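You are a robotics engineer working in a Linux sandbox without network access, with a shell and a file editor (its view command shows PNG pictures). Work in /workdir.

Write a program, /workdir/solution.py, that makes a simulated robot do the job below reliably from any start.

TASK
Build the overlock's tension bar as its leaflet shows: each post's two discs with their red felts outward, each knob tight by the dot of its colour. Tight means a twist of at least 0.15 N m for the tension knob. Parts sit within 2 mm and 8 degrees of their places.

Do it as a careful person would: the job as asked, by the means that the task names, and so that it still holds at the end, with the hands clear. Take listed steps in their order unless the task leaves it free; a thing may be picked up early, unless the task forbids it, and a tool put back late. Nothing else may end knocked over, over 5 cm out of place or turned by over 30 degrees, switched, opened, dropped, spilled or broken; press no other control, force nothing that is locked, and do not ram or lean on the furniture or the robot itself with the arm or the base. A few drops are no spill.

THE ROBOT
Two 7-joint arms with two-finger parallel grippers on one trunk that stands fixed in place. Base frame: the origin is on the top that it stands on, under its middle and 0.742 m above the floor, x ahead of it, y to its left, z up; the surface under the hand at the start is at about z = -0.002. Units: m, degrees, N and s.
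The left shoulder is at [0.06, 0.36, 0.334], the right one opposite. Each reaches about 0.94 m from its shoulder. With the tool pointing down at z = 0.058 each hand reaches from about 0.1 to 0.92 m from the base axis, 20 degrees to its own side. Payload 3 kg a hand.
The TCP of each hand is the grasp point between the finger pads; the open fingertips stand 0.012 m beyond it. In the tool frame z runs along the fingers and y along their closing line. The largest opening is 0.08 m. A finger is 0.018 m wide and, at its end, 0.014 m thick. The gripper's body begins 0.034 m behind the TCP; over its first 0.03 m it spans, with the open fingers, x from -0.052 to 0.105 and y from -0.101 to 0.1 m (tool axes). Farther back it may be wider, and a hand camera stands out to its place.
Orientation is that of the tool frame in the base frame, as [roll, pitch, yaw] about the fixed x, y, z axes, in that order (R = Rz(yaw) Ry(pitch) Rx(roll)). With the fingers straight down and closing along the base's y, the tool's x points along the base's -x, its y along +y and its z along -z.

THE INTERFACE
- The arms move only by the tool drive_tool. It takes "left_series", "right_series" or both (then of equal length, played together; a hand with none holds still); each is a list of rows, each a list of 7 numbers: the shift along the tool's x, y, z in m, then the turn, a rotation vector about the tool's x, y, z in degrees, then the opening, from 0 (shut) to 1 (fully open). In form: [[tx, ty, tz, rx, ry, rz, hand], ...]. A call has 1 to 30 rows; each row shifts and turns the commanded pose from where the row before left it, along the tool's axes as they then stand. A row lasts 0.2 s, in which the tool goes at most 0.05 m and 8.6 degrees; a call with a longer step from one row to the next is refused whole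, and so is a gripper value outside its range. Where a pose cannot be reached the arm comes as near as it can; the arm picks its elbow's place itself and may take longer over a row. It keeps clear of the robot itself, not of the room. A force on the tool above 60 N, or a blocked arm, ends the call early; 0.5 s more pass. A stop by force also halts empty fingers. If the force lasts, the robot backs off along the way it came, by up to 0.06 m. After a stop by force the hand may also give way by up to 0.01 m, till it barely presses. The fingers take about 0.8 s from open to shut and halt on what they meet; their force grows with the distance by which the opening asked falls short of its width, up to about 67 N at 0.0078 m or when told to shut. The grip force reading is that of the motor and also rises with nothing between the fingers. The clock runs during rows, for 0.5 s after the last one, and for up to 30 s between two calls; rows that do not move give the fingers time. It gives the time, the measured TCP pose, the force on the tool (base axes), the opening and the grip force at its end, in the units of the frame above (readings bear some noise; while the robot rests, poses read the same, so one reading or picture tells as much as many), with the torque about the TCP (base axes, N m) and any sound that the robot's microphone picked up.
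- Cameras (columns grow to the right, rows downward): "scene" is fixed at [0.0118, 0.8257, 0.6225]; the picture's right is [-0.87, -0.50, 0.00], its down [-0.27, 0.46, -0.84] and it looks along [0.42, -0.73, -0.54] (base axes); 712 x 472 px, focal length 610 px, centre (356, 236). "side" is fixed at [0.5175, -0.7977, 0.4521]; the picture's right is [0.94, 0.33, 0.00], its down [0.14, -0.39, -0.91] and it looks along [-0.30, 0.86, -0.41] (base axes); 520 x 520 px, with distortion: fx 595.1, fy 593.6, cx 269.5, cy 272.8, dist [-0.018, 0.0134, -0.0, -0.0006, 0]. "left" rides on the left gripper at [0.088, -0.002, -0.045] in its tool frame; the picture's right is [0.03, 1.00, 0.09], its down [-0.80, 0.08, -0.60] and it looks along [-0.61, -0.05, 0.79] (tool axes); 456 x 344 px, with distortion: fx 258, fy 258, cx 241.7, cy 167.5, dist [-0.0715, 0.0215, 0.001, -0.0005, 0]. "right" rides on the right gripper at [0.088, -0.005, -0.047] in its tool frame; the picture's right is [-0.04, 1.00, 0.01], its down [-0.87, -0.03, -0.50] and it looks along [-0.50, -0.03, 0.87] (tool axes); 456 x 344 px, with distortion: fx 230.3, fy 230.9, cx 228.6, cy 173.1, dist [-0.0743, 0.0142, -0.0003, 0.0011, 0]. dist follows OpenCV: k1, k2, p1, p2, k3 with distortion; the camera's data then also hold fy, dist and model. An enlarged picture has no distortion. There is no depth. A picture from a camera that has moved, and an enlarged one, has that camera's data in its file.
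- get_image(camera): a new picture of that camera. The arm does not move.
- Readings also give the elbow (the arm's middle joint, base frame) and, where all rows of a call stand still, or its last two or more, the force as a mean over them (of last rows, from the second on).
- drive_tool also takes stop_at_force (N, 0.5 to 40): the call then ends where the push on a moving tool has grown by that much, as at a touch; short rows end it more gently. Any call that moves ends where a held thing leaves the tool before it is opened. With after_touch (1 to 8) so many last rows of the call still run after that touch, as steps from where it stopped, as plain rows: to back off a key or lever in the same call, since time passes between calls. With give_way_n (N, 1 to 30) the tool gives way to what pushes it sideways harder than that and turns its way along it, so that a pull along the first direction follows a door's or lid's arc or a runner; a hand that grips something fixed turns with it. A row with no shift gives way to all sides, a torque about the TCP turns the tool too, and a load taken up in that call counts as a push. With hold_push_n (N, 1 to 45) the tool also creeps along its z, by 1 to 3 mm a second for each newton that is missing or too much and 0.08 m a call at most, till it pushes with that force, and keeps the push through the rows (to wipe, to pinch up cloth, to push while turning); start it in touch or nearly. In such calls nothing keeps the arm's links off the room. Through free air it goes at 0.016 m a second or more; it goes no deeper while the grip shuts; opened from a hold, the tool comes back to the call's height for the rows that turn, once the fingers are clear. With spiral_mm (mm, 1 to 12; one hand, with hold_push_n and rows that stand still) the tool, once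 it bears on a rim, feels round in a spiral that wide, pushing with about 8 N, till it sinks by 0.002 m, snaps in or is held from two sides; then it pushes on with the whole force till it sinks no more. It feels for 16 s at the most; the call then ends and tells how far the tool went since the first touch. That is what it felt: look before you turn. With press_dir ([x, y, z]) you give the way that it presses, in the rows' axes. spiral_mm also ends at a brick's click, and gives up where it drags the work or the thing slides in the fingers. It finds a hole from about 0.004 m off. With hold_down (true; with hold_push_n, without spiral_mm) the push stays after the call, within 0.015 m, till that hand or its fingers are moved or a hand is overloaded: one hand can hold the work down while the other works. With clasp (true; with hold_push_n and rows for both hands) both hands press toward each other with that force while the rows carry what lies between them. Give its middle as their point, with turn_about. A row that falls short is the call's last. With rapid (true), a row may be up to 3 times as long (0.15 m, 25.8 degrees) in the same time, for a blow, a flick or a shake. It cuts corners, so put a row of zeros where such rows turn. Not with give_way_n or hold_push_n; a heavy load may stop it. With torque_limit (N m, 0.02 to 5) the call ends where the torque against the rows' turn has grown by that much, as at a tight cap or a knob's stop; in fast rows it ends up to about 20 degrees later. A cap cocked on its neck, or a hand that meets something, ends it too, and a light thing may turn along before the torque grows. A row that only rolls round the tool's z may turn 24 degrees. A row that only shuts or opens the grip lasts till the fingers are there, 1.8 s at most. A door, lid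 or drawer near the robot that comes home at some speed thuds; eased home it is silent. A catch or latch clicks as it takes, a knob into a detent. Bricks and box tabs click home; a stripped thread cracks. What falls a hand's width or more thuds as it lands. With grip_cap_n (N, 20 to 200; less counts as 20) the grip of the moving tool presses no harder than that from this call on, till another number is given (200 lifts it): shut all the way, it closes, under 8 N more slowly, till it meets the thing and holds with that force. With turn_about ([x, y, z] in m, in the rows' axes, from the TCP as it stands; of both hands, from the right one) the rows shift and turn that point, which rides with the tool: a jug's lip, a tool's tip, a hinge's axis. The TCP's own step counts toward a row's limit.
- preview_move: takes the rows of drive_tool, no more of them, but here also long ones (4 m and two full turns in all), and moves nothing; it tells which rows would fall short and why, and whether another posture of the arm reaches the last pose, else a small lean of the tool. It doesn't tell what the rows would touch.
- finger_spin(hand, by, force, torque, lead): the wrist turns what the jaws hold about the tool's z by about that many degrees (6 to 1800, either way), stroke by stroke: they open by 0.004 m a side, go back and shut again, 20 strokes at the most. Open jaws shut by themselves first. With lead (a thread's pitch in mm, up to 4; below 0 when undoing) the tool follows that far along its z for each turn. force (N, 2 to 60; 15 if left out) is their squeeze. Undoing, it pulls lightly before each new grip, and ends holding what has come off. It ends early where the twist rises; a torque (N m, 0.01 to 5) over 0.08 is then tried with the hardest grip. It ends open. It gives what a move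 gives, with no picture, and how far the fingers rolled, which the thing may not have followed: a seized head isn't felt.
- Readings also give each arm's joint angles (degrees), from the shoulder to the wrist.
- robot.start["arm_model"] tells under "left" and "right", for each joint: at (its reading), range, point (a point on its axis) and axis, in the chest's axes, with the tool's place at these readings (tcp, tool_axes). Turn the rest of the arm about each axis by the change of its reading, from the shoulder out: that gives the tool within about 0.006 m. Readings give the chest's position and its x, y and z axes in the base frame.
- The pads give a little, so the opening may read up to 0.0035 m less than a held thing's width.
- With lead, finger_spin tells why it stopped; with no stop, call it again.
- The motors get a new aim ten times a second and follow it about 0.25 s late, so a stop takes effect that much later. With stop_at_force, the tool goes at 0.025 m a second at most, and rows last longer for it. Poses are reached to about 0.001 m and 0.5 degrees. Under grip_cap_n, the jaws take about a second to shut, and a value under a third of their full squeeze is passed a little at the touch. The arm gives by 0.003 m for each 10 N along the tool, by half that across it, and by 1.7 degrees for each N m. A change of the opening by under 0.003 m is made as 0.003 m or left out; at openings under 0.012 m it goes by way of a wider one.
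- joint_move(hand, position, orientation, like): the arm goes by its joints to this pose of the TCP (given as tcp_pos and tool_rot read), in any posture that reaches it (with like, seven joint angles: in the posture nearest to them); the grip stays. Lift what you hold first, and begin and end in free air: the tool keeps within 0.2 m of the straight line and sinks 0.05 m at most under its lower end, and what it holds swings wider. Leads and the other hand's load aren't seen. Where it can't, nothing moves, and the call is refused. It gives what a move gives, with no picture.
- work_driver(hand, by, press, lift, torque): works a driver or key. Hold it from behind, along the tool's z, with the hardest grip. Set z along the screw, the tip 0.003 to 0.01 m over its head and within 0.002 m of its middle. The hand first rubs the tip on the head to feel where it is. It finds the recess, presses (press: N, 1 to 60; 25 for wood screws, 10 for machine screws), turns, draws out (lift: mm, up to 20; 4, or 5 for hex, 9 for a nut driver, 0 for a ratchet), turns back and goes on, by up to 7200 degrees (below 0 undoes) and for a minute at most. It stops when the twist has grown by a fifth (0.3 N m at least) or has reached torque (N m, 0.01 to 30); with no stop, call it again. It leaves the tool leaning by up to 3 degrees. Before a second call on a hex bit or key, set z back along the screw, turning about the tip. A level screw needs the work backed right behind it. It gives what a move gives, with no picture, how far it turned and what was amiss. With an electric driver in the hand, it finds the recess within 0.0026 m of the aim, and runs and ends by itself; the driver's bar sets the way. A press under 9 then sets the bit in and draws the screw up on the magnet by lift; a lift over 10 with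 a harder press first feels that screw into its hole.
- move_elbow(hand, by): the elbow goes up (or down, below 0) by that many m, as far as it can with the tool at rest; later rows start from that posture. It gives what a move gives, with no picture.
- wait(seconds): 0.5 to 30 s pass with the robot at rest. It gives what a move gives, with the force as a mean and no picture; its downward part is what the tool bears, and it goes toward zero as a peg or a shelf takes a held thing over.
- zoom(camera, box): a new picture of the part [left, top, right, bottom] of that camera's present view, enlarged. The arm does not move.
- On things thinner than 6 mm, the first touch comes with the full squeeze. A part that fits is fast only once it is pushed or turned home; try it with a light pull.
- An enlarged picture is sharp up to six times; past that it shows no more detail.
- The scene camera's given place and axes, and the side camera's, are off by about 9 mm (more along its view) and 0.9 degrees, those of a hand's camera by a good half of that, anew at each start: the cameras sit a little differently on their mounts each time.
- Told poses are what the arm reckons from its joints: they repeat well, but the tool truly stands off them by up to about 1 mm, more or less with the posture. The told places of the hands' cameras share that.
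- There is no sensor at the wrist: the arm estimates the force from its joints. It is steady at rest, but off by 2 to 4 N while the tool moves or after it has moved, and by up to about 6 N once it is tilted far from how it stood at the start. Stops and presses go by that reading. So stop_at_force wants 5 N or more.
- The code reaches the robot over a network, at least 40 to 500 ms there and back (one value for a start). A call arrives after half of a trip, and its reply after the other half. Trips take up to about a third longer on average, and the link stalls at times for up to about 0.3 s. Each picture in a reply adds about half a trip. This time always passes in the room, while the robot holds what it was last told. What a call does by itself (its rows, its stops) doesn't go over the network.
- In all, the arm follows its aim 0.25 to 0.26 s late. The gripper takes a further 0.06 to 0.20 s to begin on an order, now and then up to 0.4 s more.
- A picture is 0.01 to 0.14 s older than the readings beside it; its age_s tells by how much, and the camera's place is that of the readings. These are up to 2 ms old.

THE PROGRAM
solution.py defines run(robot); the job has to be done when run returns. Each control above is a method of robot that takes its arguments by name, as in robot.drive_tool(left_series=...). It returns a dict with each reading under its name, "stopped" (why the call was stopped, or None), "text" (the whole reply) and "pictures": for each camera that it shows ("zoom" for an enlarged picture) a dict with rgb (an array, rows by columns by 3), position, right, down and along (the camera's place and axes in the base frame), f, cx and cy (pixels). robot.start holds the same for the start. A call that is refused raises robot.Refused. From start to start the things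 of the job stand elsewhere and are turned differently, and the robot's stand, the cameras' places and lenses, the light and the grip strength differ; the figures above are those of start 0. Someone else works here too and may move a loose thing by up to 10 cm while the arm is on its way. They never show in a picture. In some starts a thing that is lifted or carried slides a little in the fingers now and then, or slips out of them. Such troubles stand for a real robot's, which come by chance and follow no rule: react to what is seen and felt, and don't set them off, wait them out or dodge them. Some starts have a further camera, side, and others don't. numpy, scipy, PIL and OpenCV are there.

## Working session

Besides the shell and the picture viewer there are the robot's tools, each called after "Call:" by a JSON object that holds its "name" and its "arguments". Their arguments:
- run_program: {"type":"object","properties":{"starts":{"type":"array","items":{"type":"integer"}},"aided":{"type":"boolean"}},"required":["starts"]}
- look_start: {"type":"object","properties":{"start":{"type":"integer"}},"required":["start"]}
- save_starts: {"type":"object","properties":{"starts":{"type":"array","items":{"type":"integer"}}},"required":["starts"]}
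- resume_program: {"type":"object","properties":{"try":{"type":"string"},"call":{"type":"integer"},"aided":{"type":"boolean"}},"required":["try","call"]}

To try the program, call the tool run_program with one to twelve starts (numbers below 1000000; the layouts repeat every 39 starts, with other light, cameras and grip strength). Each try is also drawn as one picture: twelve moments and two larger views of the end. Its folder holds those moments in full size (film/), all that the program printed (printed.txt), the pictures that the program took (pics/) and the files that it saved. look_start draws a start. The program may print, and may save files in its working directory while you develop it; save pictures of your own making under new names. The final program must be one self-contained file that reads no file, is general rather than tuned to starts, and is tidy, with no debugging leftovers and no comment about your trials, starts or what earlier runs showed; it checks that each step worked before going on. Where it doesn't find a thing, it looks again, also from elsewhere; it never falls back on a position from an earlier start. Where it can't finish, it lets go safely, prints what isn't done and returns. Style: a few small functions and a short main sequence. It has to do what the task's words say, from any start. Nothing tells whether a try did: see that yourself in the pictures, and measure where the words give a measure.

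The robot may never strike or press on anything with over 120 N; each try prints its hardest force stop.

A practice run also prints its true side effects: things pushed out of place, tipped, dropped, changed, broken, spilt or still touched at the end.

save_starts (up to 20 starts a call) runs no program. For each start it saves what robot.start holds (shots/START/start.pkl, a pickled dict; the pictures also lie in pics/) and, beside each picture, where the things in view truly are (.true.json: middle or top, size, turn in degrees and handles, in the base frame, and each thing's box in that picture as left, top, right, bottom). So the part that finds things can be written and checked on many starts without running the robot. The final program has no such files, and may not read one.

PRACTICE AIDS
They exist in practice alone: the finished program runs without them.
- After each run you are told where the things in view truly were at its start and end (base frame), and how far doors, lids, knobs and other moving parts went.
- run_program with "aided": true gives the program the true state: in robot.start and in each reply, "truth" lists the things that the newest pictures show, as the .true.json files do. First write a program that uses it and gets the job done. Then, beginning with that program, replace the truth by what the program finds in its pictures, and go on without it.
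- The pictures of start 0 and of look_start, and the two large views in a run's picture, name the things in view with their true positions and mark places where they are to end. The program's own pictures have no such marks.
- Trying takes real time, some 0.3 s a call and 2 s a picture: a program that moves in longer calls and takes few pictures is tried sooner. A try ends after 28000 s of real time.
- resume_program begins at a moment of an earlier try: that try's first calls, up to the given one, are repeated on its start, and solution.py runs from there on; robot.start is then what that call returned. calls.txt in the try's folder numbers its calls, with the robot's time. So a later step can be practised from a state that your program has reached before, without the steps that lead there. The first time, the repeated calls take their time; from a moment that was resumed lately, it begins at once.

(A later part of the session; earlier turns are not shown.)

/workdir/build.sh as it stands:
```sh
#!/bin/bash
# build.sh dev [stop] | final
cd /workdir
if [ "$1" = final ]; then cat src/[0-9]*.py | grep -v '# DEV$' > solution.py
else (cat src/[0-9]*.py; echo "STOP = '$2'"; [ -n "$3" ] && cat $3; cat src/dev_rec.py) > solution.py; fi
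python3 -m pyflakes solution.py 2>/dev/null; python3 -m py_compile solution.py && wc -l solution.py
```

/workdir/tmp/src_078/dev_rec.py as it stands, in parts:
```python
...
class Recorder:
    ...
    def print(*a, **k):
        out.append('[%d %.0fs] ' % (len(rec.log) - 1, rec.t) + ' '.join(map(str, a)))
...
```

```bash
cd /workdir && grep -n -B12 -A12 "got away" runs/078_start2047/out.txt | cut -c1-230; echo; grep -n -B10 -A16 "got away" runs/078_start2042/out.txt | cut -c1-230
```

```text
369-[616 1060s] TIGHTEN 1
370-[621 1072s]   option right cost 4.5 (best 4.5) reach 0.41 lean 0 room 20.7 [  0.4068  62.9315   0.0616 105.    ]
371-[626 1077s]    bar [-0.11    0.6228 -0.1403] [256.66  31.34  12.93] ax [-0.1 -0. ] yaw 68.0 0.96
372-[627 1077s]    on post red knob [-0.54 -0.34 47.05] ax [-0.1  0.1] 0.96
373-[628 1081s]    creep 22 [-0.13 -0.64 -0.16]
374-[629 1084s]    creep 0 [-0.33  0.56  0.14]
375-[630 1128s]    spin right [244.6   1.   59.2] [ 92.3  15.  -23.8 153.2  26.2  14.  118.8] head pan, tilt: [-3.2, 67.2] fingers rolled: 720.0 strokes: 5
376-[632 1129s]    on post red knob [ 0.27  0.75 45.63] ax [0.8 0.4] 0.97
377-[633 1131s]    creep 0 [ 0.57 -0.48  0.46]
378-[633 1131s] the bar is drawn back [-7.6411 -7.39    0.    ]
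379-[636 1186s]    spin right [236.9  -5.3  59.3] [ 95.1  14.4 -25.5 154.6  28.1  13.6 118.7] head pan, tilt: [-3.2, 67.2] fingers rolled: 720.0 strokes: 5
380-[638 1188s]    on post red knob [-3.03  5.62 46.73] ax [-0.7 -0.6] 0.64
381:[638 1188s] tightening the red knob: it got away from the fingers
382-[640 1192s] TIGHTEN 1
383-[645 1204s]   option left cost 4.7 (best 4.7) reach 0.40 lean 0 room 20.6 [   0.4021  -62.68      0.0615 -105.    ]
384-[650 1210s]    bar [-7.8091 -8.0336  0.3804] [248.89  22.95  13.28] ax [-0.1  0. ] yaw 67.0 0.96
385-[651 1210s]    on post red knob [ 0.88  0.11 43.04] ax [ 0.4 -0.3] 0.94
386-[652 1214s]    creep 22 [-0.67  0.41 -0.02]
387-[653 1218s]    creep 0 [ 0.43 -0.09  0.58]
388-[654 1267s]    spin left [238.5  -1.8  55.8] [ 31.5  16.   25.8 153.  -30.3  14.1 -35. ] head pan, tilt: [-3.2, 67.2] fingers rolled: 602.0 strokes: 6 stopped: the twist at the wrist rose to the torque asked for
389-[656 1268s]    on post red knob [ 3.29 -0.28 41.1 ] ax [0.2 0.1] 0.89
390-[658 1272s]    creep 0 [0.89 0.19 0.92]
391-[661 1279s]    cinch left 52.1 twist 0.26
392-[667 1282s]    bar [ 0.4379 -0.327   0.2198] [255.15  24.27  13.47] ax [-0.1  0.1] yaw 58.7 0.90
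393-[667 1282s]    plan left [8.2 9.2] [0.095 0.043] [(np.float64(0.4), 0), (np.float64(0.61), 24)]
--
419-[725 1392s] TIGHTEN 2
420-[726 1392s]   option right cost 2.3 (best 2.3) reach 0.46 lean 0 room 19.5 [  0.4625  62.7811   0.0618 105.    ]
421-[731 1395s]    bar [-0.422  -0.1363 -0.0378] [255.08  24.32  13.1 ] ax [-0.1 -0. ] yaw 58.8 0.96
422-[732 1395s]    on post green knob [-0.38 -0.34 46.99] ax [-0.1 -0.1] 0.94
423-[733 1400s]    creep 22 [0.1  0.49 0.28]
424-[734 1403s]    creep 0 [ 0.1   0.39 -0.52]
425-[735 1445s]    spin right [271.4  50.4  59.9] [ 92.2  21.  -25.2 142.5  26.7  20.6 118.6] head pan, tilt: [-3.2, 67.2] fingers rolled: 720.0 strokes: 5
426-[737 1447s]    on post green knob [ 0.85  0.26 45.33] ax [0.4 0.5] 0.96
427-[738 1448s]    creep 0 [-0.22  0.23 -0.46]
428-[738 1448s] the bar is drawn back [-14.8361   2.709   -0.    ]
429-[741 1503s]    spin right [258.8  52.3  59.6] [ 96.8  21.2 -27.5 143.3  29.8  20.  118.5] head pan, tilt: [-3.2, 67.2] fingers rolled: 720.0 strokes: 5
430-[743 1504s]    on post green knob [-0.21 -0.19 46.41] ax [-0.1 -0.1] 0.21
431:[743 1504s] tightening the green knob: it got away from the fingers
432-[745 1508s] TIGHTEN 2
433-[746 1508s]    straighten right [123.8  16.8 -55.5 144.6  30.   28.9 118.6]
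434-[750 1517s]   option right cost 2.5 (best 2.5) reach 0.46 lean 0 room 20.6 [ 0.4626 62.8052  0.0617 60.    ]
435-[755 1520s]    bar [-12.4733   0.3064  -0.0287] [244.05  24.32  13.08] ax [-0.1  0. ] yaw 61.1 0.91
436-[756 1520s]    on post green knob [-0.62 -0.01 42.95] ax [-0.1  0.4] 0.94
437-[757 1524s]    creep 22 [ 0.05 -0.03 -0.05]
438-[758 1528s]    creep 0 [0.35 0.07 0.35]
439-[759 1578s]    spin right [259.1  50.4  55.7] [ 64.7  18.7  -0.5 144.6   0.6  17.   10.2] head pan, tilt: [-3.2, 67.2] fingers rolled: 580.0 strokes: 6 stopped: the twist at the wrist rose to the torque asked for
440-[761 1579s]    on post green knob [-0.28 -0.64 40.38] ax [-0.9 -0.4] 0.96
441-[763 1583s]    creep 0 [-0.27  0.02  0.42]
442-[766 1590s]    cinch right 52.3 twist 0.41
443-[772 1593s]    bar [0.4593 0.6593 0.1363] [243.43  24.56  13.23] ax [-0. -0.] yaw 58.7 0.98

464-[844 1556s]    bar [0.418  0.1364 0.2284] [221.93 -98.55  20.08] ax [ 0. -0.] yaw 166.5 0.94
465-[845 1556s]    on post blue knob [-0.42 -0.06 46.79] ax [-0.   0.2] 0.93
466-[846 1559s]    creep 22 [-0.26  0.67 -0.16]
467-[847 1562s]    creep 0 [ 0.54 -0.33 -0.06]
468-[848 1612s]    spin left [131.9 -74.7  67.2] [ 33.1  21.7  41.2 145.1 -39.4  24.1 -71.5] fingers rolled: 720.0 strokes: 6
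469-[850 1613s]    on post blue knob [-0.59 -2.27 44.66] ax [0.5 0.2] 0.94
470-[851 1614s]    creep 0 [0.04 0.31 0.17]
471-[851 1614s] the bar is drawn back [ -8.9578 -24.8704  -0.    ]
472-[854 1671s]    spin left [125.5 -97.9  64.2] [ 30.5  27.   44.3 141.  -43.8  25.4 -68.7] fingers rolled: 720.0 strokes: 6
473-[856 1672s]    on post None [ 1.25  0.11 43.43] ax [3.4 0.4] 0.58
474:[856 1672s] tightening the blue knob: it got away from the fingers
475-[858 1675s] TIGHTEN 3
476-[859 1675s]   option left cost 3.6 (best 3.6) reach 0.44 lean 0 room 20.1 [   0.4407  -80.4703    0.0688 -225.    ]
477-[863 1678s]    bar [ 8.4952 -4.3327 -0.04  ] [ 231.94 -101.05   20.13] ax [-0.  0.] yaw 166.4 0.19
478-[872 1688s]   bar seen left [ 217.98 -110.46   19.57] ax [ 0.1 -0.3] 0.96
479-[872 1688s] tightening the blue knob: the bar is no longer where it was
480-[874 1691s] TIGHTEN 3
481-[875 1691s]   option left cost 2.6 (best 2.6) reach 0.46 lean 0 room 18.9 [   0.4622  -81.8193    0.0682 -180.    ]
482-[879 1697s]    bar [ 0.0426 -0.7759  0.4632] [ 218.   -111.02   19.91] ax [ 0.1 -0. ] yaw 172.2 0.95
483-[880 1697s]    on post blue knob [-0.3  -0.02 42.73] ax [-0.1  0.1] 0.92
484-[881 1700s]    creep 22 [ 0.19 -0.23 -0.07]
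485-[882 1703s]    creep 0 [ 0.19 -0.33  0.13]
486-[883 1751s]    spin left [127.5 -96.2  61.9] [ 32.6  26.3  42.3 141.1 -44.9  25.4 -96.7] fingers rolled: 617.0 strokes: 6 stopped: the twist at the wrist rose to the torque asked for
487-[885 1752s]    on post blue knob [-1.35 -1.88 41.07] ax [ 0.1 -0.7] 0.93
488-[887 1755s]    creep 0 [-0.7   0.19 -0.1 ]
489-[890 1761s]    cinch left 40.7 twist 0.51
490-[895 1763s]    bar [ 0.0413 -0.343  -0.1208] [ 219.54 -112.48   19.87] ax [0. 0.] yaw 170.5 0.98
```

```bash
cd /workdir && diff -rq src tmp/src_078; ./build.sh final && cp solution.py tmp/final_v6.py && grep -n -i -E "DEV|STOP\b|truth|open\(|pickle" solution.py; grep -n "print(" solution.py; head -30 solution.py
```

```text
1583 solution.py
1370:            print(f"{what}: {trouble}")
1580:        print(f"Giving up: {trouble}. Not done:", ", ".join(step[0] for step in steps))
"""Builds the overlock's tension bar: two discs, a spring and a knob on each of its four posts."""
import itertools
from contextlib import suppress
from dataclasses import dataclass
from functools import cached_property, lru_cache

import cv2
import numpy as np
from scipy import ndimage, optimize
from scipy.spatial.transform import Rotation

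MM = 0.001
UP = np.array([0.0, 0.0, 1.0])


class Trouble(Exception):
    """A step did not work as it should."""


def require(condition, complaint):
    if not condition:
        raise Trouble(complaint)


# ---------------------------------------------------------------- geometry

def pose(rotation=np.eye(3), place=(0, 0, 0)):
    matrix = np.eye(4)
    matrix[:3, :3], matrix[:3, 3] = rotation, place
    return matrix
```

Call:
{"name": "run_program", "arguments": {"starts": [3054,3055,3056,3057,3058,3059,3060,3061,3062,3063,3064,3065]}}

```text
start 3054: the program ran to its end; ended at 1634 s after 809 calls; force stops 0; side effects: none; picture: runs/079_start3054/film.png
truly, at the start (base frame, m): tension bar middle [0.318, 0.05, 0.022], turned -16.0 degrees; tension disc middle [0.361, 0.33, 0.01], turned 64.0 degrees; tension disc middle [0.447, 0.303, 0.01], turned -122.0 degrees; needle spring middle [0.226, -0.273, 0.007], turned 100.0 degrees; tension disc middle [0.431, 0.254, 0.01], turned 71.0 degrees; tension disc middle [0.345, 0.281, 0.01], turned 67.0 degrees; needle spring middle [0.375, -0.234, 0.007], turned -87.0 degrees; tension disc middle [0.33, 0.231, 0.01], turned 85.0 degrees; tension disc middle [0.415, 0.204, 0.01], turned -124.0 degrees; looper spring middle [0.255, -0.225, 0.007], turned 90.0 degrees; tension disc middle [0.4, 0.154, 0.01], turned 62.0 degrees; tension disc middle [0.314, 0.182, 0.01], turned -107.0 degrees; looper spring middle [0.262, -0.178, 0.007], turned 50.0 degrees; tension knob middle [0.322, -0.397, 0.009], turned 49.0 degrees; tension knob middle [0.333, -0.202, 0.009], turned -144.0 degrees; tension knob middle [0.284, -0.312, 0.009], turned -73.0 degrees
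truly, at the end (base frame, m): tension bar middle [0.315, 0.048, 0.022], turned -16.0 degrees; tension disc middle [0.405, 0.024, 0.023], turned 34.0 degrees; tension disc middle [0.406, 0.024, 0.027], turned -170.0 degrees; needle spring middle [0.287, 0.06, 0.037], turned 113.0 degrees; tension disc middle [0.287, 0.059, 0.023], turned 25.0 degrees; tension disc middle [0.227, 0.077, 0.027], turned 36.0 degrees; needle spring middle [0.227, 0.077, 0.037], turned 31.0 degrees; tension disc middle [0.227, 0.077, 0.023], turned 52.0 degrees; tension disc middle [0.346, 0.042, 0.027], turned -155.0 degrees; looper spring middle [0.406, 0.025, 0.037], turned 36.0 degrees; tension disc middle [0.346, 0.042, 0.023], turned 31.0 degrees; tension disc middle [0.287, 0.06, 0.027], turned -137.0 degrees; looper spring middle [0.346, 0.042, 0.037], turned 62.0 degrees; tension knob middle [0.227, 0.077, 0.054], turned 19.0 degrees; tension knob middle [0.287, 0.059, 0.054], turned -63.0 degrees; tension knob middle [0.346, 0.042, 0.054], turned 25.0 degrees
the black spring on the yellow post: it is no longer where it was
the white spring on the blue post: the left arm stopped: stopped in row 9 (left hand): the held thing left the tool; the commanded pose is now the measured one

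start 3055: the program ran to its end; ended at 1455 s after 739 calls; force stops 0; side effects: none; picture: runs/079_start3055/film.png
truly, at the start (base frame, m): tension bar middle [0.288, 0.05, 0.021], turned -137.0 degrees; tension disc middle [0.216, 0.411, 0.009], turned -93.0 degrees; tension disc middle [0.305, 0.423, 0.009], turned 103.0 degrees; needle spring middle [0.316, -0.125, -0.002], turned 17.0 degrees; tension disc middle [0.312, 0.371, 0.009], turned -74.0 degrees; tension disc middle [0.223, 0.36, 0.009], turned -76.0 degrees; needle spring middle [0.492, -0.153, 0.006], turned 15.0 degrees; tension disc middle [0.23, 0.308, 0.009], turned -95.0 degrees; tension disc middle [0.319, 0.32, 0.009], turned -95.0 degrees; looper spring middle [0.364, -0.23, 0.006], turned 27.0 degrees; tension disc middle [0.326, 0.268, 0.009], turned 109.0 degrees; tension disc middle [0.236, 0.256, 0.009], turned 121.0 degrees; looper spring middle [0.49, -0.283, -0.002], turned -158.0 degrees; tension knob middle [0.517, -0.198, 0.008], turned -72.0 degrees; tension knob middle [0.438, -0.086, 0.008], turned 55.0 degrees; tension knob middle [0.487, -0.048, 0.008], turned -58.0 degrees
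truly, at the end (base frame, m): tension bar middle [0.284, 0.052, 0.021], turned -138.0 degrees; tension disc middle [0.217, -0.012, 0.022], turned 20.0 degrees; tension disc middle [0.356, 0.111, 0.026], turned -118.0 degrees; needle spring middle [0.31, 0.07, 0.036], turned 65.0 degrees; tension disc middle [0.356, 0.112, 0.022], turned 88.0 degrees; tension disc middle [0.217, -0.012, 0.026], turned 63.0 degrees; needle spring middle [0.356, 0.111, 0.036], turned 109.0 degrees; tension disc middle [0.263, 0.03, 0.022], turned -115.0 degrees; tension disc middle [0.31, 0.07, 0.026], turned -83.0 degrees; looper spring middle [0.217, -0.012, 0.036], turned 84.0 degrees; tension disc middle [0.309, 0.07, 0.022], turned 137.0 degrees; tension disc middle [0.264, 0.029, 0.026], turned 109.0 degrees; looper spring middle [0.264, 0.029, 0.036], turned -87.0 degrees; tension knob middle [0.356, 0.111, 0.054], turned 119.0 degrees; tension knob middle [0.309, 0.07, 0.054], turned -160.0 degrees; tension knob middle [0.263, 0.029, 0.054], turned 129.0 degrees

start 3056: the program ran to its end; ended at 1746 s after 805 calls; force stops 0; side effects: none; picture: runs/079_start3056/film.png
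truly, at the start (base frame, m): tension bar middle [0.217, -0.094, 0.028], turned -179.0 degrees; tension disc middle [0.203, 0.346, 0.017], turned 71.0 degrees; tension disc middle [0.293, 0.343, 0.017], turned -81.0 degrees; needle spring middle [0.168, -0.209, 0.014], turned -138.0 degrees; tension disc middle [0.291, 0.291, 0.017], turned -107.0 degrees; tension disc middle [0.201, 0.294, 0.017], turned -103.0 degrees; needle spring middle [0.197, -0.232, 0.014], turned -74.0 degrees; tension disc middle [0.199, 0.242, 0.017], turned 77.0 degrees; tension disc middle [0.289, 0.239, 0.017], turned -64.0 degrees; looper spring middle [0.321, -0.187, 0.014], turned 151.0 degrees; tension disc middle [0.288, 0.187, 0.017], turned -96.0 degrees; tension disc middle [0.197, 0.19, 0.017], turned -95.0 degrees; looper spring middle [0.297, -0.25, 0.014], turned 11.0 degrees; tension knob middle [0.357, -0.23, 0.015], turned 40.0 degrees; tension knob middle [0.282, -0.213, 0.015], turned -133.0 degrees; tension knob middle [0.309, -0.349, 0.015], turned 134.0 degrees
truly, at the end (base frame, m): tension bar middle [0.217, -0.093, 0.028], turned -179.0 degrees; tension disc middle [0.186, -0.097, 0.03], turned -166.0 degrees; tension disc middle [0.248, -0.096, 0.034], turned 39.0 degrees; needle spring middle [0.248, -0.096, 0.044], turned -109.0 degrees; tension disc middle [0.31, -0.094, 0.03], turned -137.0 degrees; tension disc middle [0.124, -0.098, 0.034], turned -130.0 degrees; needle spring middle [0.31, -0.094, 0.044], turned 2.0 degrees; tension disc middle [0.248, -0.096, 0.03], turned 32.0 degrees; tension disc middle [0.31, -0.094, 0.034], turned -76.0 degrees; looper spring middle [0.186, -0.097, 0.044], turned 165.0 degrees; tension disc middle [0.125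, -0.098, 0.03], turned 159.0 degrees; tension disc middle [0.186, -0.097, 0.034], turned 59.0 degrees; looper spring middle [0.124, -0.098, 0.044], turned -127.0 degrees; tension knob middle [0.31, -0.094, 0.061], turned -175.0 degrees; tension knob middle [0.248, -0.095, 0.061], turned 4.0 degrees; tension knob middle [0.186, -0.097, 0.061], turned -105.0 degrees

start 3057: the program ran to its end; ended at 1532 s after 717 calls; force stops 0; side effects: none; picture: runs/079_start3057/film.png
truly, at the start (base frame, m): tension bar middle [0.302, -0.026, 0.022], turned 83.0 degrees; tension disc middle [0.287, -0.227, 0.011], turned -76.0 degrees; tension disc middle [0.376, -0.214, 0.011], turned -84.0 degrees; needle spring middle [0.338, 0.306, 0.008], turned 82.0 degrees; tension disc middle [0.383, -0.266, 0.011], turned -73.0 degrees; tension disc middle [0.294, -0.279, 0.011], turned -79.0 degrees; needle spring middle [0.303, 0.323, 0.008], turned 64.0 degrees; tension disc middle [0.301, -0.33, 0.011], turned -106.0 degrees; tension disc middle [0.391, -0.318, 0.011], turned 117.0 degrees; looper spring middle [0.423, 0.198, 0.008], turned -165.0 degrees; tension disc middle [0.398, -0.369, 0.011], turned -93.0 degrees; tension disc middle [0.309, -0.382, 0.011], turned -98.0 degrees; looper spring middle [0.426, 0.3, 0.008], turned -167.0 degrees; tension knob middle [0.388, 0.215, 0.009], turned -12.0 degrees; tension knob middle [0.46, -0.19, 0.001], turned 9.0 degrees; tension knob middle [0.405, -0.412, 0.001], turned 92.0 degrees
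truly, at the end (base frame, m): tension bar middle [0.3, -0.025, 0.022], turned 81.0 degrees; tension disc middle [0.282, -0.116, 0.024], turned -146.0 degrees; tension disc middle [0.292, -0.055, 0.028], turned 9.0 degrees; needle spring middle [0.282, -0.116, 0.038], turned 133.0 degrees; tension disc middle [0.313, 0.067, 0.024], turned 38.0 degrees; tension disc middle [0.302, 0.006, 0.028], turned -161.0 degrees; needle spring middle [0.292, -0.055, 0.037], turned 114.0 degrees; tension disc middle [0.292, -0.055, 0.024], turned -168.0 degrees; tension disc middle [0.313, 0.067, 0.028], turned -121.0 degrees; looper spring middle [0.303, 0.006, 0.038], turned 57.0 degrees; tension disc middle [0.302, 0.007, 0.024], turned 16.0 degrees; tension disc middle [0.282, -0.116, 0.028], turned -122.0 degrees; looper spring middle [0.313, 0.067, 0.038], turned -123.0 degrees; tension knob middle [0.282, -0.116, 0.055], turned -30.0 degrees; tension knob middle [0.292, -0.055, 0.055], turned -100.0 degrees; tension knob middle [0.303, 0.006, 0.055], turned -32.0 degrees

start 3058: the program ran to its end; ended at 1496 s after 728 calls; force stops 0; side effects: none; picture: runs/079_start3058/film.png
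truly, at the start (base frame, m): tension bar middle [0.302, 0.038, 0.02], turned -65.0 degrees; tension disc middle [0.227, 0.373, 0.009], turned -83.0 degrees; tension disc middle [0.318, 0.376, 0.009], turned 101.0 degrees; needle spring middle [0.226, -0.159, -0.002], turned -47.0 degrees; tension disc middle [0.319, 0.325, 0.009], turned -85.0 degrees; tension disc middle [0.23, 0.321, 0.009], turned 98.0 degrees; needle spring middle [0.328, -0.193, 0.006], turned -78.0 degrees; tension disc middle [0.232, 0.269, 0.009], turned 102.0 degrees; tension disc middle [0.322, 0.273, 0.009], turned -63.0 degrees; looper spring middle [0.27, -0.275, 0.006], turned -159.0 degrees; tension disc middle [0.324, 0.22, 0.009], turned 83.0 degrees; tension disc middle [0.234, 0.217, 0.009], turned 87.0 degrees; looper spring middle [0.265, -0.305, 0.006], turned -158.0 degrees; tension knob middle [0.395, -0.274, 0.007], turned -123.0 degrees; tension knob middle [0.402, -0.165, 0.007], turned 56.0 degrees; tension knob middle [0.431, -0.367, -0.001], turned -97.0 degrees
truly, at the end (base frame, m): tension bar middle [0.302, 0.038, 0.02], turned -66.0 degrees; tension disc middle [0.317, 0.011, 0.022], turned -88.0 degrees; tension disc middle [0.342, -0.046, 0.026], turned 134.0 degrees; needle spring middle [0.292, 0.067, 0.036], turned -85.0 degrees; tension disc middle [0.342, -0.046, 0.022], turned -179.0 degrees; tension disc middle [0.292, 0.067, 0.026], turned -33.0 degrees; needle spring middle [0.267, 0.124, 0.036], turned -139.0 degrees; tension disc middle [0.268, 0.124, 0.022], turned 6.0 degrees; tension disc middle [0.317, 0.011, 0.026], turned -160.0 degrees; looper spring middle [0.317, 0.011, 0.036], turned -171.0 degrees; tension disc middle [0.292,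 0.067, 0.022], turned 2.0 degrees; tension disc middle [0.268, 0.124, 0.026], turned -25.0 degrees; looper spring middle [0.342, -0.046, 0.036], turned -179.0 degrees; tension knob middle [0.267, 0.124, 0.053], turned -40.0 degrees; tension knob middle [0.292, 0.068, 0.053], turned 135.0 degrees; tension knob middle [0.317, 0.011, 0.053], turned 20.0 degrees

start 3059: the program ran to its end; ended at 1697 s after 834 calls; force stops 0; side effects: none; picture: runs/079_start3059/film.png
truly, at the start (base frame, m): tension bar middle [0.202, 0.03, 0.022], turned 74.0 degrees; tension disc middle [0.244, -0.174, 0.011], turned -91.0 degrees; tension disc middle [0.333, -0.183, 0.011], turned -118.0 degrees; needle spring middle [0.327, 0.355, 0.008], turned -10.0 degrees; tension disc middle [0.328, -0.235, 0.011], turned -106.0 degrees; tension disc middle [0.239, -0.227, 0.011], turned -94.0 degrees; needle spring middle [0.311, -0.169, 0.008], turned -55.0 degrees; tension disc middle [0.234, -0.278, 0.011], turned 108.0 degrees; tension disc middle [0.324, -0.287, 0.011], turned -95.0 degrees; looper spring middle [0.336, 0.298, 0.008], turned -51.0 degrees; tension disc middle [0.319, -0.338, 0.011], turned -106.0 degrees; tension disc middle [0.229, -0.33, 0.011], turned 94.0 degrees; looper spring middle [0.285, 0.265, 0.008], turned 97.0 degrees; tension knob middle [0.401, 0.204, 0.009], turned -8.0 degrees; tension knob middle [0.465, 0.336, 0.009], turned 47.0 degrees; tension knob middle [0.27, -0.379, 0.001], turned 3.0 degrees
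truly, at the end (base frame, m): tension bar middle [0.199, 0.025, 0.022], turned 74.0 degrees; tension disc middle [0.205, 0.056, 0.024], turned 11.0 degrees; tension disc middle [0.171, -0.063, 0.028], turned 92.0 degrees; needle spring middle [0.17, -0.063, 0.038], turned -11.0 degrees; tension disc middle [0.17, -0.063, 0.024], turned 162.0 degrees; tension disc middle [0.188, -0.004, 0.028], turned -172.0 degrees; needle spring middle [0.188, -0.004, 0.038], turned -145.0 degrees; tension disc middle [0.222, 0.115, 0.024], turned 47.0 degrees; tension disc middle [0.222, 0.115, 0.028], turned -140.0 degrees; looper spring middle [0.205, 0.056, 0.038], turned 8.0 degrees; tension disc middle [0.188, -0.003, 0.024], turned -179.0 degrees; tension disc middle [0.205, 0.056, 0.028], turned 50.0 degrees; looper spring middle [0.222, 0.115, 0.038], turned 138.0 degrees; tension knob middle [0.171, -0.063, 0.055], turned -37.0 degrees; tension knob middle [0.188, -0.004, 0.055], turned -36.0 degrees; tension knob middle [0.205, 0.056, 0.055], turned 64.0 degrees
the green knob on the green post: it is no longer where it was
the green knob on the green post: something keeps the fingers from it
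the green knob on the green post: something keeps the fingers from it
the blue knob on the blue post: it does not sit on its post

start 3060: the program ran to its end; ended at 1495 s after 745 calls; force stops 0; side effects: none; picture: runs/079_start3060/film.png
truly, at the start (base frame, m): tension bar middle [0.289, 0.063, 0.028], turned -175.0 degrees; tension disc middle [0.303, 0.422, 0.017], turned 108.0 degrees; tension disc middle [0.392, 0.424, 0.017], turned 87.0 degrees; needle spring middle [0.439, -0.173, 0.006], turned 50.0 degrees; tension disc middle [0.394, 0.373, 0.017], turned -95.0 degrees; tension disc middle [0.304, 0.37, 0.017], turned -90.0 degrees; needle spring middle [0.437, -0.271, 0.006], turned 102.0 degrees; tension disc middle [0.305, 0.319, 0.017], turned -88.0 degrees; tension disc middle [0.395, 0.32, 0.017], turned 118.0 degrees; looper spring middle [0.391, -0.21, 0.014], turned 147.0 degrees; tension disc middle [0.397, 0.269, 0.017], turned -80.0 degrees; tension disc middle [0.307, 0.266, 0.017], turned 89.0 degrees; looper spring middle [0.262, -0.156, 0.014], turned 122.0 degrees; tension knob middle [0.353, -0.228, 0.015], turned -146.0 degrees; tension knob middle [0.372, -0.17, 0.015], turned 111.0 degrees; tension knob middle [0.284, -0.35, 0.007], turned -86.0 degrees
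truly, at the end (base frame, m): tension bar middle [0.291, 0.059, 0.028], turned -175.0 degrees; tension disc middle [0.385, 0.065, 0.03], turned -107.0 degrees; tension disc middle [0.2, 0.047, 0.034], turned 27.0 degrees; needle spring middle [0.384, 0.066, 0.044], turned -16.0 degrees; tension disc middle [0.199, 0.048, 0.03], turned -134.0 degrees; tension disc middle [0.323, 0.059, 0.034], turned -105.0 degrees; needle spring middle [0.323, 0.059, 0.044], turned -154.0 degrees; tension disc middle [0.323, 0.06, 0.03], turned -109.0 degrees; tension disc middle [0.26, 0.053, 0.034], turned 69.0 degrees; looper spring middle [0.261, 0.053, 0.044], turned -104.0 degrees; tension disc middle [0.26, 0.053, 0.03], turned -108.0 degrees; tension disc middle [0.384, 0.065, 0.034], turned 74.0 degrees; looper spring middle [0.2, 0.048, 0.044], turned 161.0 degrees; tension knob middle [0.384, 0.065, 0.061], turned -35.0 degrees; tension knob middle [0.323, 0.059, 0.061], turned -164.0 degrees; tension knob middle [0.261, 0.053, 0.061], turned -63.0 degrees
the green knob on the green post: it is no longer where it was

start 3061: the program ran to its end; ended at 1585 s after 761 calls; force stops 0; side effects: none; picture: runs/079_start3061/film.png
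truly, at the start (base frame, m): tension bar middle [0.25, 0.023, 0.021], turned 71.0 degrees; tension disc middle [0.24, 0.398, 0.01], turned -77.0 degrees; tension disc middle [0.33, 0.393, 0.01], turned 73.0 degrees; needle spring middle [0.271, -0.256, 0.007], turned 81.0 degrees; tension disc middle [0.327, 0.34, 0.01], turned 70.0 degrees; tension disc middle [0.236, 0.346, 0.01], turned -110.0 degrees; needle spring middle [0.184, -0.283, 0.007], turned -88.0 degrees; tension disc middle [0.233, 0.294, 0.01], turned 96.0 degrees; tension disc middle [0.324, 0.288, 0.01], turned 74.0 degrees; looper spring middle [0.219, -0.163, 0.007], turned -17.0 degrees; tension disc middle [0.321, 0.236, 0.01], turned 93.0 degrees; tension disc middle [0.231, 0.242, 0.01], turned 67.0 degrees; looper spring middle [0.161, -0.149, -0.001], turned -91.0 degrees; tension knob middle [0.323, -0.281, 0.008], turned 26.0 degrees; tension knob middle [0.339, -0.244, 0.008], turned -46.0 degrees; tension knob middle [0.295, -0.378, 0.004], turned 68.0 degrees
truly, at the end (base frame, m): tension bar middle [0.248, 0.023, 0.021], turned 68.0 degrees; tension disc middle [0.28, 0.111, 0.023], turned 49.0 degrees; tension disc middle [0.279, 0.111, 0.027], turned 139.0 degrees; needle spring middle [0.211, -0.062, 0.037], turned 0.0 degrees; tension disc middle [0.257, 0.054, 0.023], turned 108.0 degrees; tension disc middle [0.256, 0.054, 0.027], turned -117.0 degrees; needle spring middle [0.234, -0.004, 0.037], turned -136.0 degrees; tension disc middle [0.211, -0.062, 0.023], turned 121.0 degrees; tension disc middle [0.211, -0.062, 0.027], turned 113.0 degrees; looper spring middle [0.256, 0.054, 0.037], turned 83.0 degrees; tension disc middle [0.234, -0.004, 0.023], turned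 146.0 degrees; tension disc middle [0.233, -0.005, 0.027], turned 91.0 degrees; looper spring middle [0.28, 0.111, 0.037], turned -6.0 degrees; tension knob middle [0.211, -0.062, 0.054], turned -100.0 degrees; tension knob middle [0.233, -0.004, 0.054], turned -153.0 degrees; tension knob middle [0.256, 0.053, 0.054], turned 100.0 degrees

start 3062: the program ran to its end; ended at 1459 s after 723 calls; force stops 0; side effects: none; picture: runs/079_start3062/film.png
truly, at the start (base frame, m): tension bar middle [0.301, 0.006, 0.022], turned 34.0 degrees; tension disc middle [0.303, -0.175, 0.011], turned -90.0 degrees; tension disc middle [0.393, -0.174, 0.011], turned -101.0 degrees; needle spring middle [0.258, -0.391, 0.0], turned 113.0 degrees; tension disc middle [0.393, -0.227, 0.011], turned 94.0 degrees; tension disc middle [0.303, -0.227, 0.011], turned 76.0 degrees; needle spring middle [0.283, 0.304, 0.008], turned 66.0 degrees; tension disc middle [0.303, -0.28, 0.011], turned 74.0 degrees; tension disc middle [0.394, -0.279, 0.011], turned -103.0 degrees; looper spring middle [0.378, 0.276, 0.008], turned 11.0 degrees; tension disc middle [0.395, -0.331, 0.011], turned 81.0 degrees; tension disc middle [0.304, -0.331, 0.011], turned 81.0 degrees; looper spring middle [0.311, 0.357, 0.008], turned 25.0 degrees; tension knob middle [0.362, 0.186, 0.009], turned -14.0 degrees; tension knob middle [0.437, 0.239, 0.009], turned 89.0 degrees; tension knob middle [0.416, 0.278, 0.009], turned -83.0 degrees
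truly, at the end (base frame, m): tension bar middle [0.297, 0.018, 0.022], turned 29.0 degrees; tension disc middle [0.214, -0.024, 0.024], turned -44.0 degrees; tension disc middle [0.377, 0.065, 0.028], turned -55.0 degrees; needle spring middle [0.269, 0.006, 0.038], turned 51.0 degrees; tension disc middle [0.376, 0.065, 0.024], turned 140.0 degrees; tension disc middle [0.213, -0.024, 0.028], turned 120.0 degrees; needle spring middle [0.214, -0.024, 0.038], turned 64.0 degrees; tension disc middle [0.268, 0.006, 0.024], turned 138.0 degrees; tension disc middle [0.323, 0.036, 0.028], turned -31.0 degrees; looper spring middle [0.323, 0.035, 0.038], turned -20.0 degrees; tension disc middle [0.323, 0.036, 0.024], turned 64.0 degrees; tension disc middle [0.268, 0.006, 0.028], turned 142.0 degrees; looper spring middle [0.377, 0.065, 0.038], turned 23.0 degrees; tension knob middle [0.214, -0.024, 0.055], turned 91.0 degrees; tension knob middle [0.268, 0.006, 0.055], turned -174.0 degrees; tension knob middle [0.322, 0.036, 0.055], turned 7.0 degrees
the red knob on the red post: it does not sit on its post
the red knob on the red post: the bar is no longer where it was

start 3063: the program ran to its end; ended at 1527 s after 760 calls; force stops 0; side effects: none; picture: runs/079_start3063/film.png
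truly, at the start (base frame, m): tension bar middle [0.298, 0.067, 0.022], turned 133.0 degrees; tension disc middle [0.34, -0.142, 0.01], turned -72.0 degrees; tension disc middle [0.429, -0.134, 0.01], turned 82.0 degrees; needle spring middle [0.428, 0.366, 0.007], turned 16.0 degrees; tension disc middle [0.434, -0.186, 0.01], turned 82.0 degrees; tension disc middle [0.344, -0.194, 0.01], turned 106.0 degrees; needle spring middle [0.29, 0.395, 0.007], turned -175.0 degrees; tension disc middle [0.349, -0.246, 0.01], turned 115.0 degrees; tension disc middle [0.439, -0.238, 0.01], turned 78.0 degrees; looper spring middle [0.326, 0.252, 0.007], turned -109.0 degrees; tension disc middle [0.443, -0.29, 0.01], turned 107.0 degrees; tension disc middle [0.354, -0.298, 0.01], turned 114.0 degrees; looper spring middle [0.449, 0.28, 0.007], turned 94.0 degrees; tension knob middle [0.36, 0.308, 0.009], turned 82.0 degrees; tension knob middle [0.429, 0.44, 0.009], turned 37.0 degrees; tension knob middle [0.528, -0.295, 0.001], turned -85.0 degrees
truly, at the end (base frame, m): tension bar middle [0.295, 0.066, 0.022], turned 134.0 degrees; tension disc middle [0.357, -0.004, 0.023], turned -102.0 degrees; tension disc middle [0.229, 0.131, 0.027], turned 65.0 degrees; needle spring middle [0.315, 0.042, 0.037], turned -73.0 degrees; tension disc middle [0.229, 0.131, 0.023], turned 51.0 degrees; tension disc middle [0.357, -0.003, 0.027], turned 74.0 degrees; needle spring middle [0.357, -0.003, 0.037], turned -131.0 degrees; tension disc middle [0.315, 0.042, 0.023], turned 84.0 degrees; tension disc middle [0.314, 0.042, 0.027], turned 63.0 degrees; looper spring middle [0.229, 0.132, 0.037], turned -169.0 degrees; tension disc middle [0.272, 0.086, 0.023], turned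 120.0 degrees; tension disc middle [0.272, 0.086, 0.027], turned -8.0 degrees; looper spring middle [0.272, 0.087, 0.037], turned -15.0 degrees; tension knob middle [0.357, -0.003, 0.055], turned 108.0 degrees; tension knob middle [0.314, 0.042, 0.055], turned 23.0 degrees; tension knob middle [0.272, 0.087, 0.055], turned 43.0 degrees
the upper disc on the red post: the left arm stopped: stopped in row 3 (left hand): the held thing left the tool; the commanded pose is now the measured one

start 3064: the program ran to its end; ended at 1702 s after 763 calls; force stops 0; side effects: none; picture: runs/079_start3064/film.png
truly, at the start (base frame, m): tension bar middle [0.32, 0.101, 0.03], turned 103.0 degrees; tension disc middle [0.209, 0.467, 0.019], turned -85.0 degrees; tension disc middle [0.295, 0.495, 0.019], turned -61.0 degrees; needle spring middle [0.384, -0.231, 0.016], turned -44.0 degrees; tension disc middle [0.311, 0.445, 0.019], turned -71.0 degrees; tension disc middle [0.225, 0.418, 0.019], turned 104.0 degrees; needle spring middle [0.348, -0.072, 0.016], turned 55.0 degrees; tension disc middle [0.241, 0.368, 0.019], turned -86.0 degrees; tension disc middle [0.326, 0.396, 0.019], turned -65.0 degrees; looper spring middle [0.491, -0.151, 0.016], turned -138.0 degrees; tension disc middle [0.343, 0.347, 0.019], turned -66.0 degrees; tension disc middle [0.257, 0.319, 0.019], turned -59.0 degrees; looper spring middle [0.374, -0.281, 0.008], turned -109.0 degrees; tension knob middle [0.416, -0.208, 0.017], turned 100.0 degrees; tension knob middle [0.505, -0.063, 0.017], turned -14.0 degrees; tension knob middle [0.525, -0.199, 0.017], turned -154.0 degrees
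truly, at the end (base frame, m): tension bar middle [0.32, 0.099, 0.03], turned 103.0 degrees; tension disc middle [0.296, 0.189, 0.032], turned -150.0 degrees; tension disc middle [0.309, 0.129, 0.036], turned -61.0 degrees; needle spring middle [0.324, 0.069, 0.046], turned 87.0 degrees; tension disc middle [0.337, 0.009, 0.032], turned -28.0 degrees; tension disc middle [0.338, 0.008, 0.036], turned 118.0 degrees; needle spring middle [0.337, 0.008, 0.046], turned -21.0 degrees; tension disc middle [0.324, 0.069, 0.032], turned -56.0 degrees; tension disc middle [0.296, 0.189, 0.036], turned 36.0 degrees; looper spring middle [0.296, 0.189, 0.046], turned -12.0 degrees; tension disc middle [0.31, 0.129, 0.032], turned 7.0 degrees; tension disc middle [0.324, 0.069, 0.036], turned -9.0 degrees; looper spring middle [0.309, 0.129, 0.046], turned 24.0 degrees; tension knob middle [0.337, 0.008, 0.063], turned 179.0 degrees; tension knob middle [0.324, 0.069, 0.063], turned -122.0 degrees; tension knob middle [0.31, 0.129, 0.063], turned 98.0 degrees
the yellow knob on the yellow post: it is no longer where it was

start 3065: the program ran to its end; ended at 1503 s after 763 calls; force stops 0; side effects: none; picture: runs/079_start3065/film.png
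truly, at the start (base frame, m): tension bar middle [0.262, 0.005, 0.027], turned 73.0 degrees; tension disc middle [0.329, 0.389, 0.016], turned 99.0 degrees; tension disc middle [0.419, 0.379, 0.016], turned 82.0 degrees; needle spring middle [0.406, -0.25, 0.013], turned 50.0 degrees; tension disc middle [0.413, 0.327, 0.016], turned -90.0 degrees; tension disc middle [0.323, 0.338, 0.016], turned -90.0 degrees; needle spring middle [0.235, -0.327, 0.013], turned -100.0 degrees; tension disc middle [0.317, 0.287, 0.016], turned 91.0 degrees; tension disc middle [0.406, 0.276, 0.016], turned 85.0 degrees; looper spring middle [0.357, -0.252, 0.013], turned 150.0 degrees; tension disc middle [0.4, 0.224, 0.016], turned -102.0 degrees; tension disc middle [0.311, 0.234, 0.016], turned 95.0 degrees; looper spring middle [0.313, -0.156, 0.005], turned -112.0 degrees; tension knob middle [0.427, -0.358, 0.01], turned -14.0 degrees; tension knob middle [0.402, -0.171, 0.006], turned -62.0 degrees; tension knob middle [0.331, -0.39, 0.014], turned -123.0 degrees
truly, at the end (base frame, m): tension bar middle [0.264, 0.005, 0.027], turned 71.0 degrees; tension disc middle [0.251, -0.022, 0.028], turned 125.0 degrees; tension disc middle [0.272, 0.036, 0.032], turned 106.0 degrees; needle spring middle [0.251, -0.023, 0.042], turned -178.0 degrees; tension disc middle [0.292, 0.094, 0.028], turned -64.0 degrees; tension disc middle [0.251, -0.022, 0.032], turned -42.0 degrees; needle spring middle [0.231, -0.081, 0.042], turned -150.0 degrees; tension disc middle [0.23, -0.081, 0.028], turned 137.0 degrees; tension disc middle [0.292, 0.094, 0.032], turned 124.0 degrees; looper spring middle [0.292, 0.094, 0.042], turned -86.0 degrees; tension disc middle [0.272, 0.036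, 0.028], turned -61.0 degrees; tension disc middle [0.23, -0.081, 0.032], turned 149.0 degrees; looper spring middle [0.271, 0.036, 0.042], turned -40.0 degrees; tension knob middle [0.23, -0.081, 0.06], turned -111.0 degrees; tension knob middle [0.251, -0.023, 0.06], turned -32.0 degrees; tension knob middle [0.271, 0.036, 0.06], turned -65.0 degrees
the black spring on the yellow post: it lies differently
the white spring on the green post: it is no longer where it was
the red knob on the red post: it does not sit on its post
```

```bash
cd /workdir && cat tools/ends.py; python tools/ends.py 079; python -c "
from PIL import Image; print(Image.open('tmp/a.png').size)"; ls runs/079_start3054 runs/079_start3054/film | head -40; tail -5 runs/079_start3054/calls.txt
```

```text
import glob,json,sys
sys.path.insert(0,'/workdir/tools')
from dev import *
ims=[]
for d in sorted(glob.glob('runs/%s*'%sys.argv[1])):
    fs=sorted(glob.glob(d+'/pics/*zoom*.png'),key=lambda f:int(f.split('/')[-1].split('_')[0]))
    a=cv2.resize(cv2.imread(fs[-1]),(200,150))
    f=cv2.imread(d+'/film.png')[600:1000,18:620]
    hsv=cv2.cvtColor(f,cv2.COLOR_BGR2HSV)
    b=cv2.resize(f[100:310,150:430],(200,150),interpolation=cv2.INTER_AREA)
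    ims.append(bgr(np.hstack([a,b])[...,::-1],d.split('start')[1]))
mont(ims,'tmp/a.png',4)
(1600, 450)
runs/079_start3054:
calls.txt
film
film.png
pics
printed.txt
solution.py

runs/079_start3054/film:
00_0s.png
01_50s.png
02_90s.png
03_144s.png
04_233s.png
05_327s.png
06_508s.png
07_664s.png
08_882s.png
09_1117s.png
10_1351s.png
11_1634s.png
803 1623.3 s drive_tool
804 1625.0 s drive_tool
805 1626.1 s drive_tool
806 1627.7 s drive_tool
807 1634.2 s drive_tool
```

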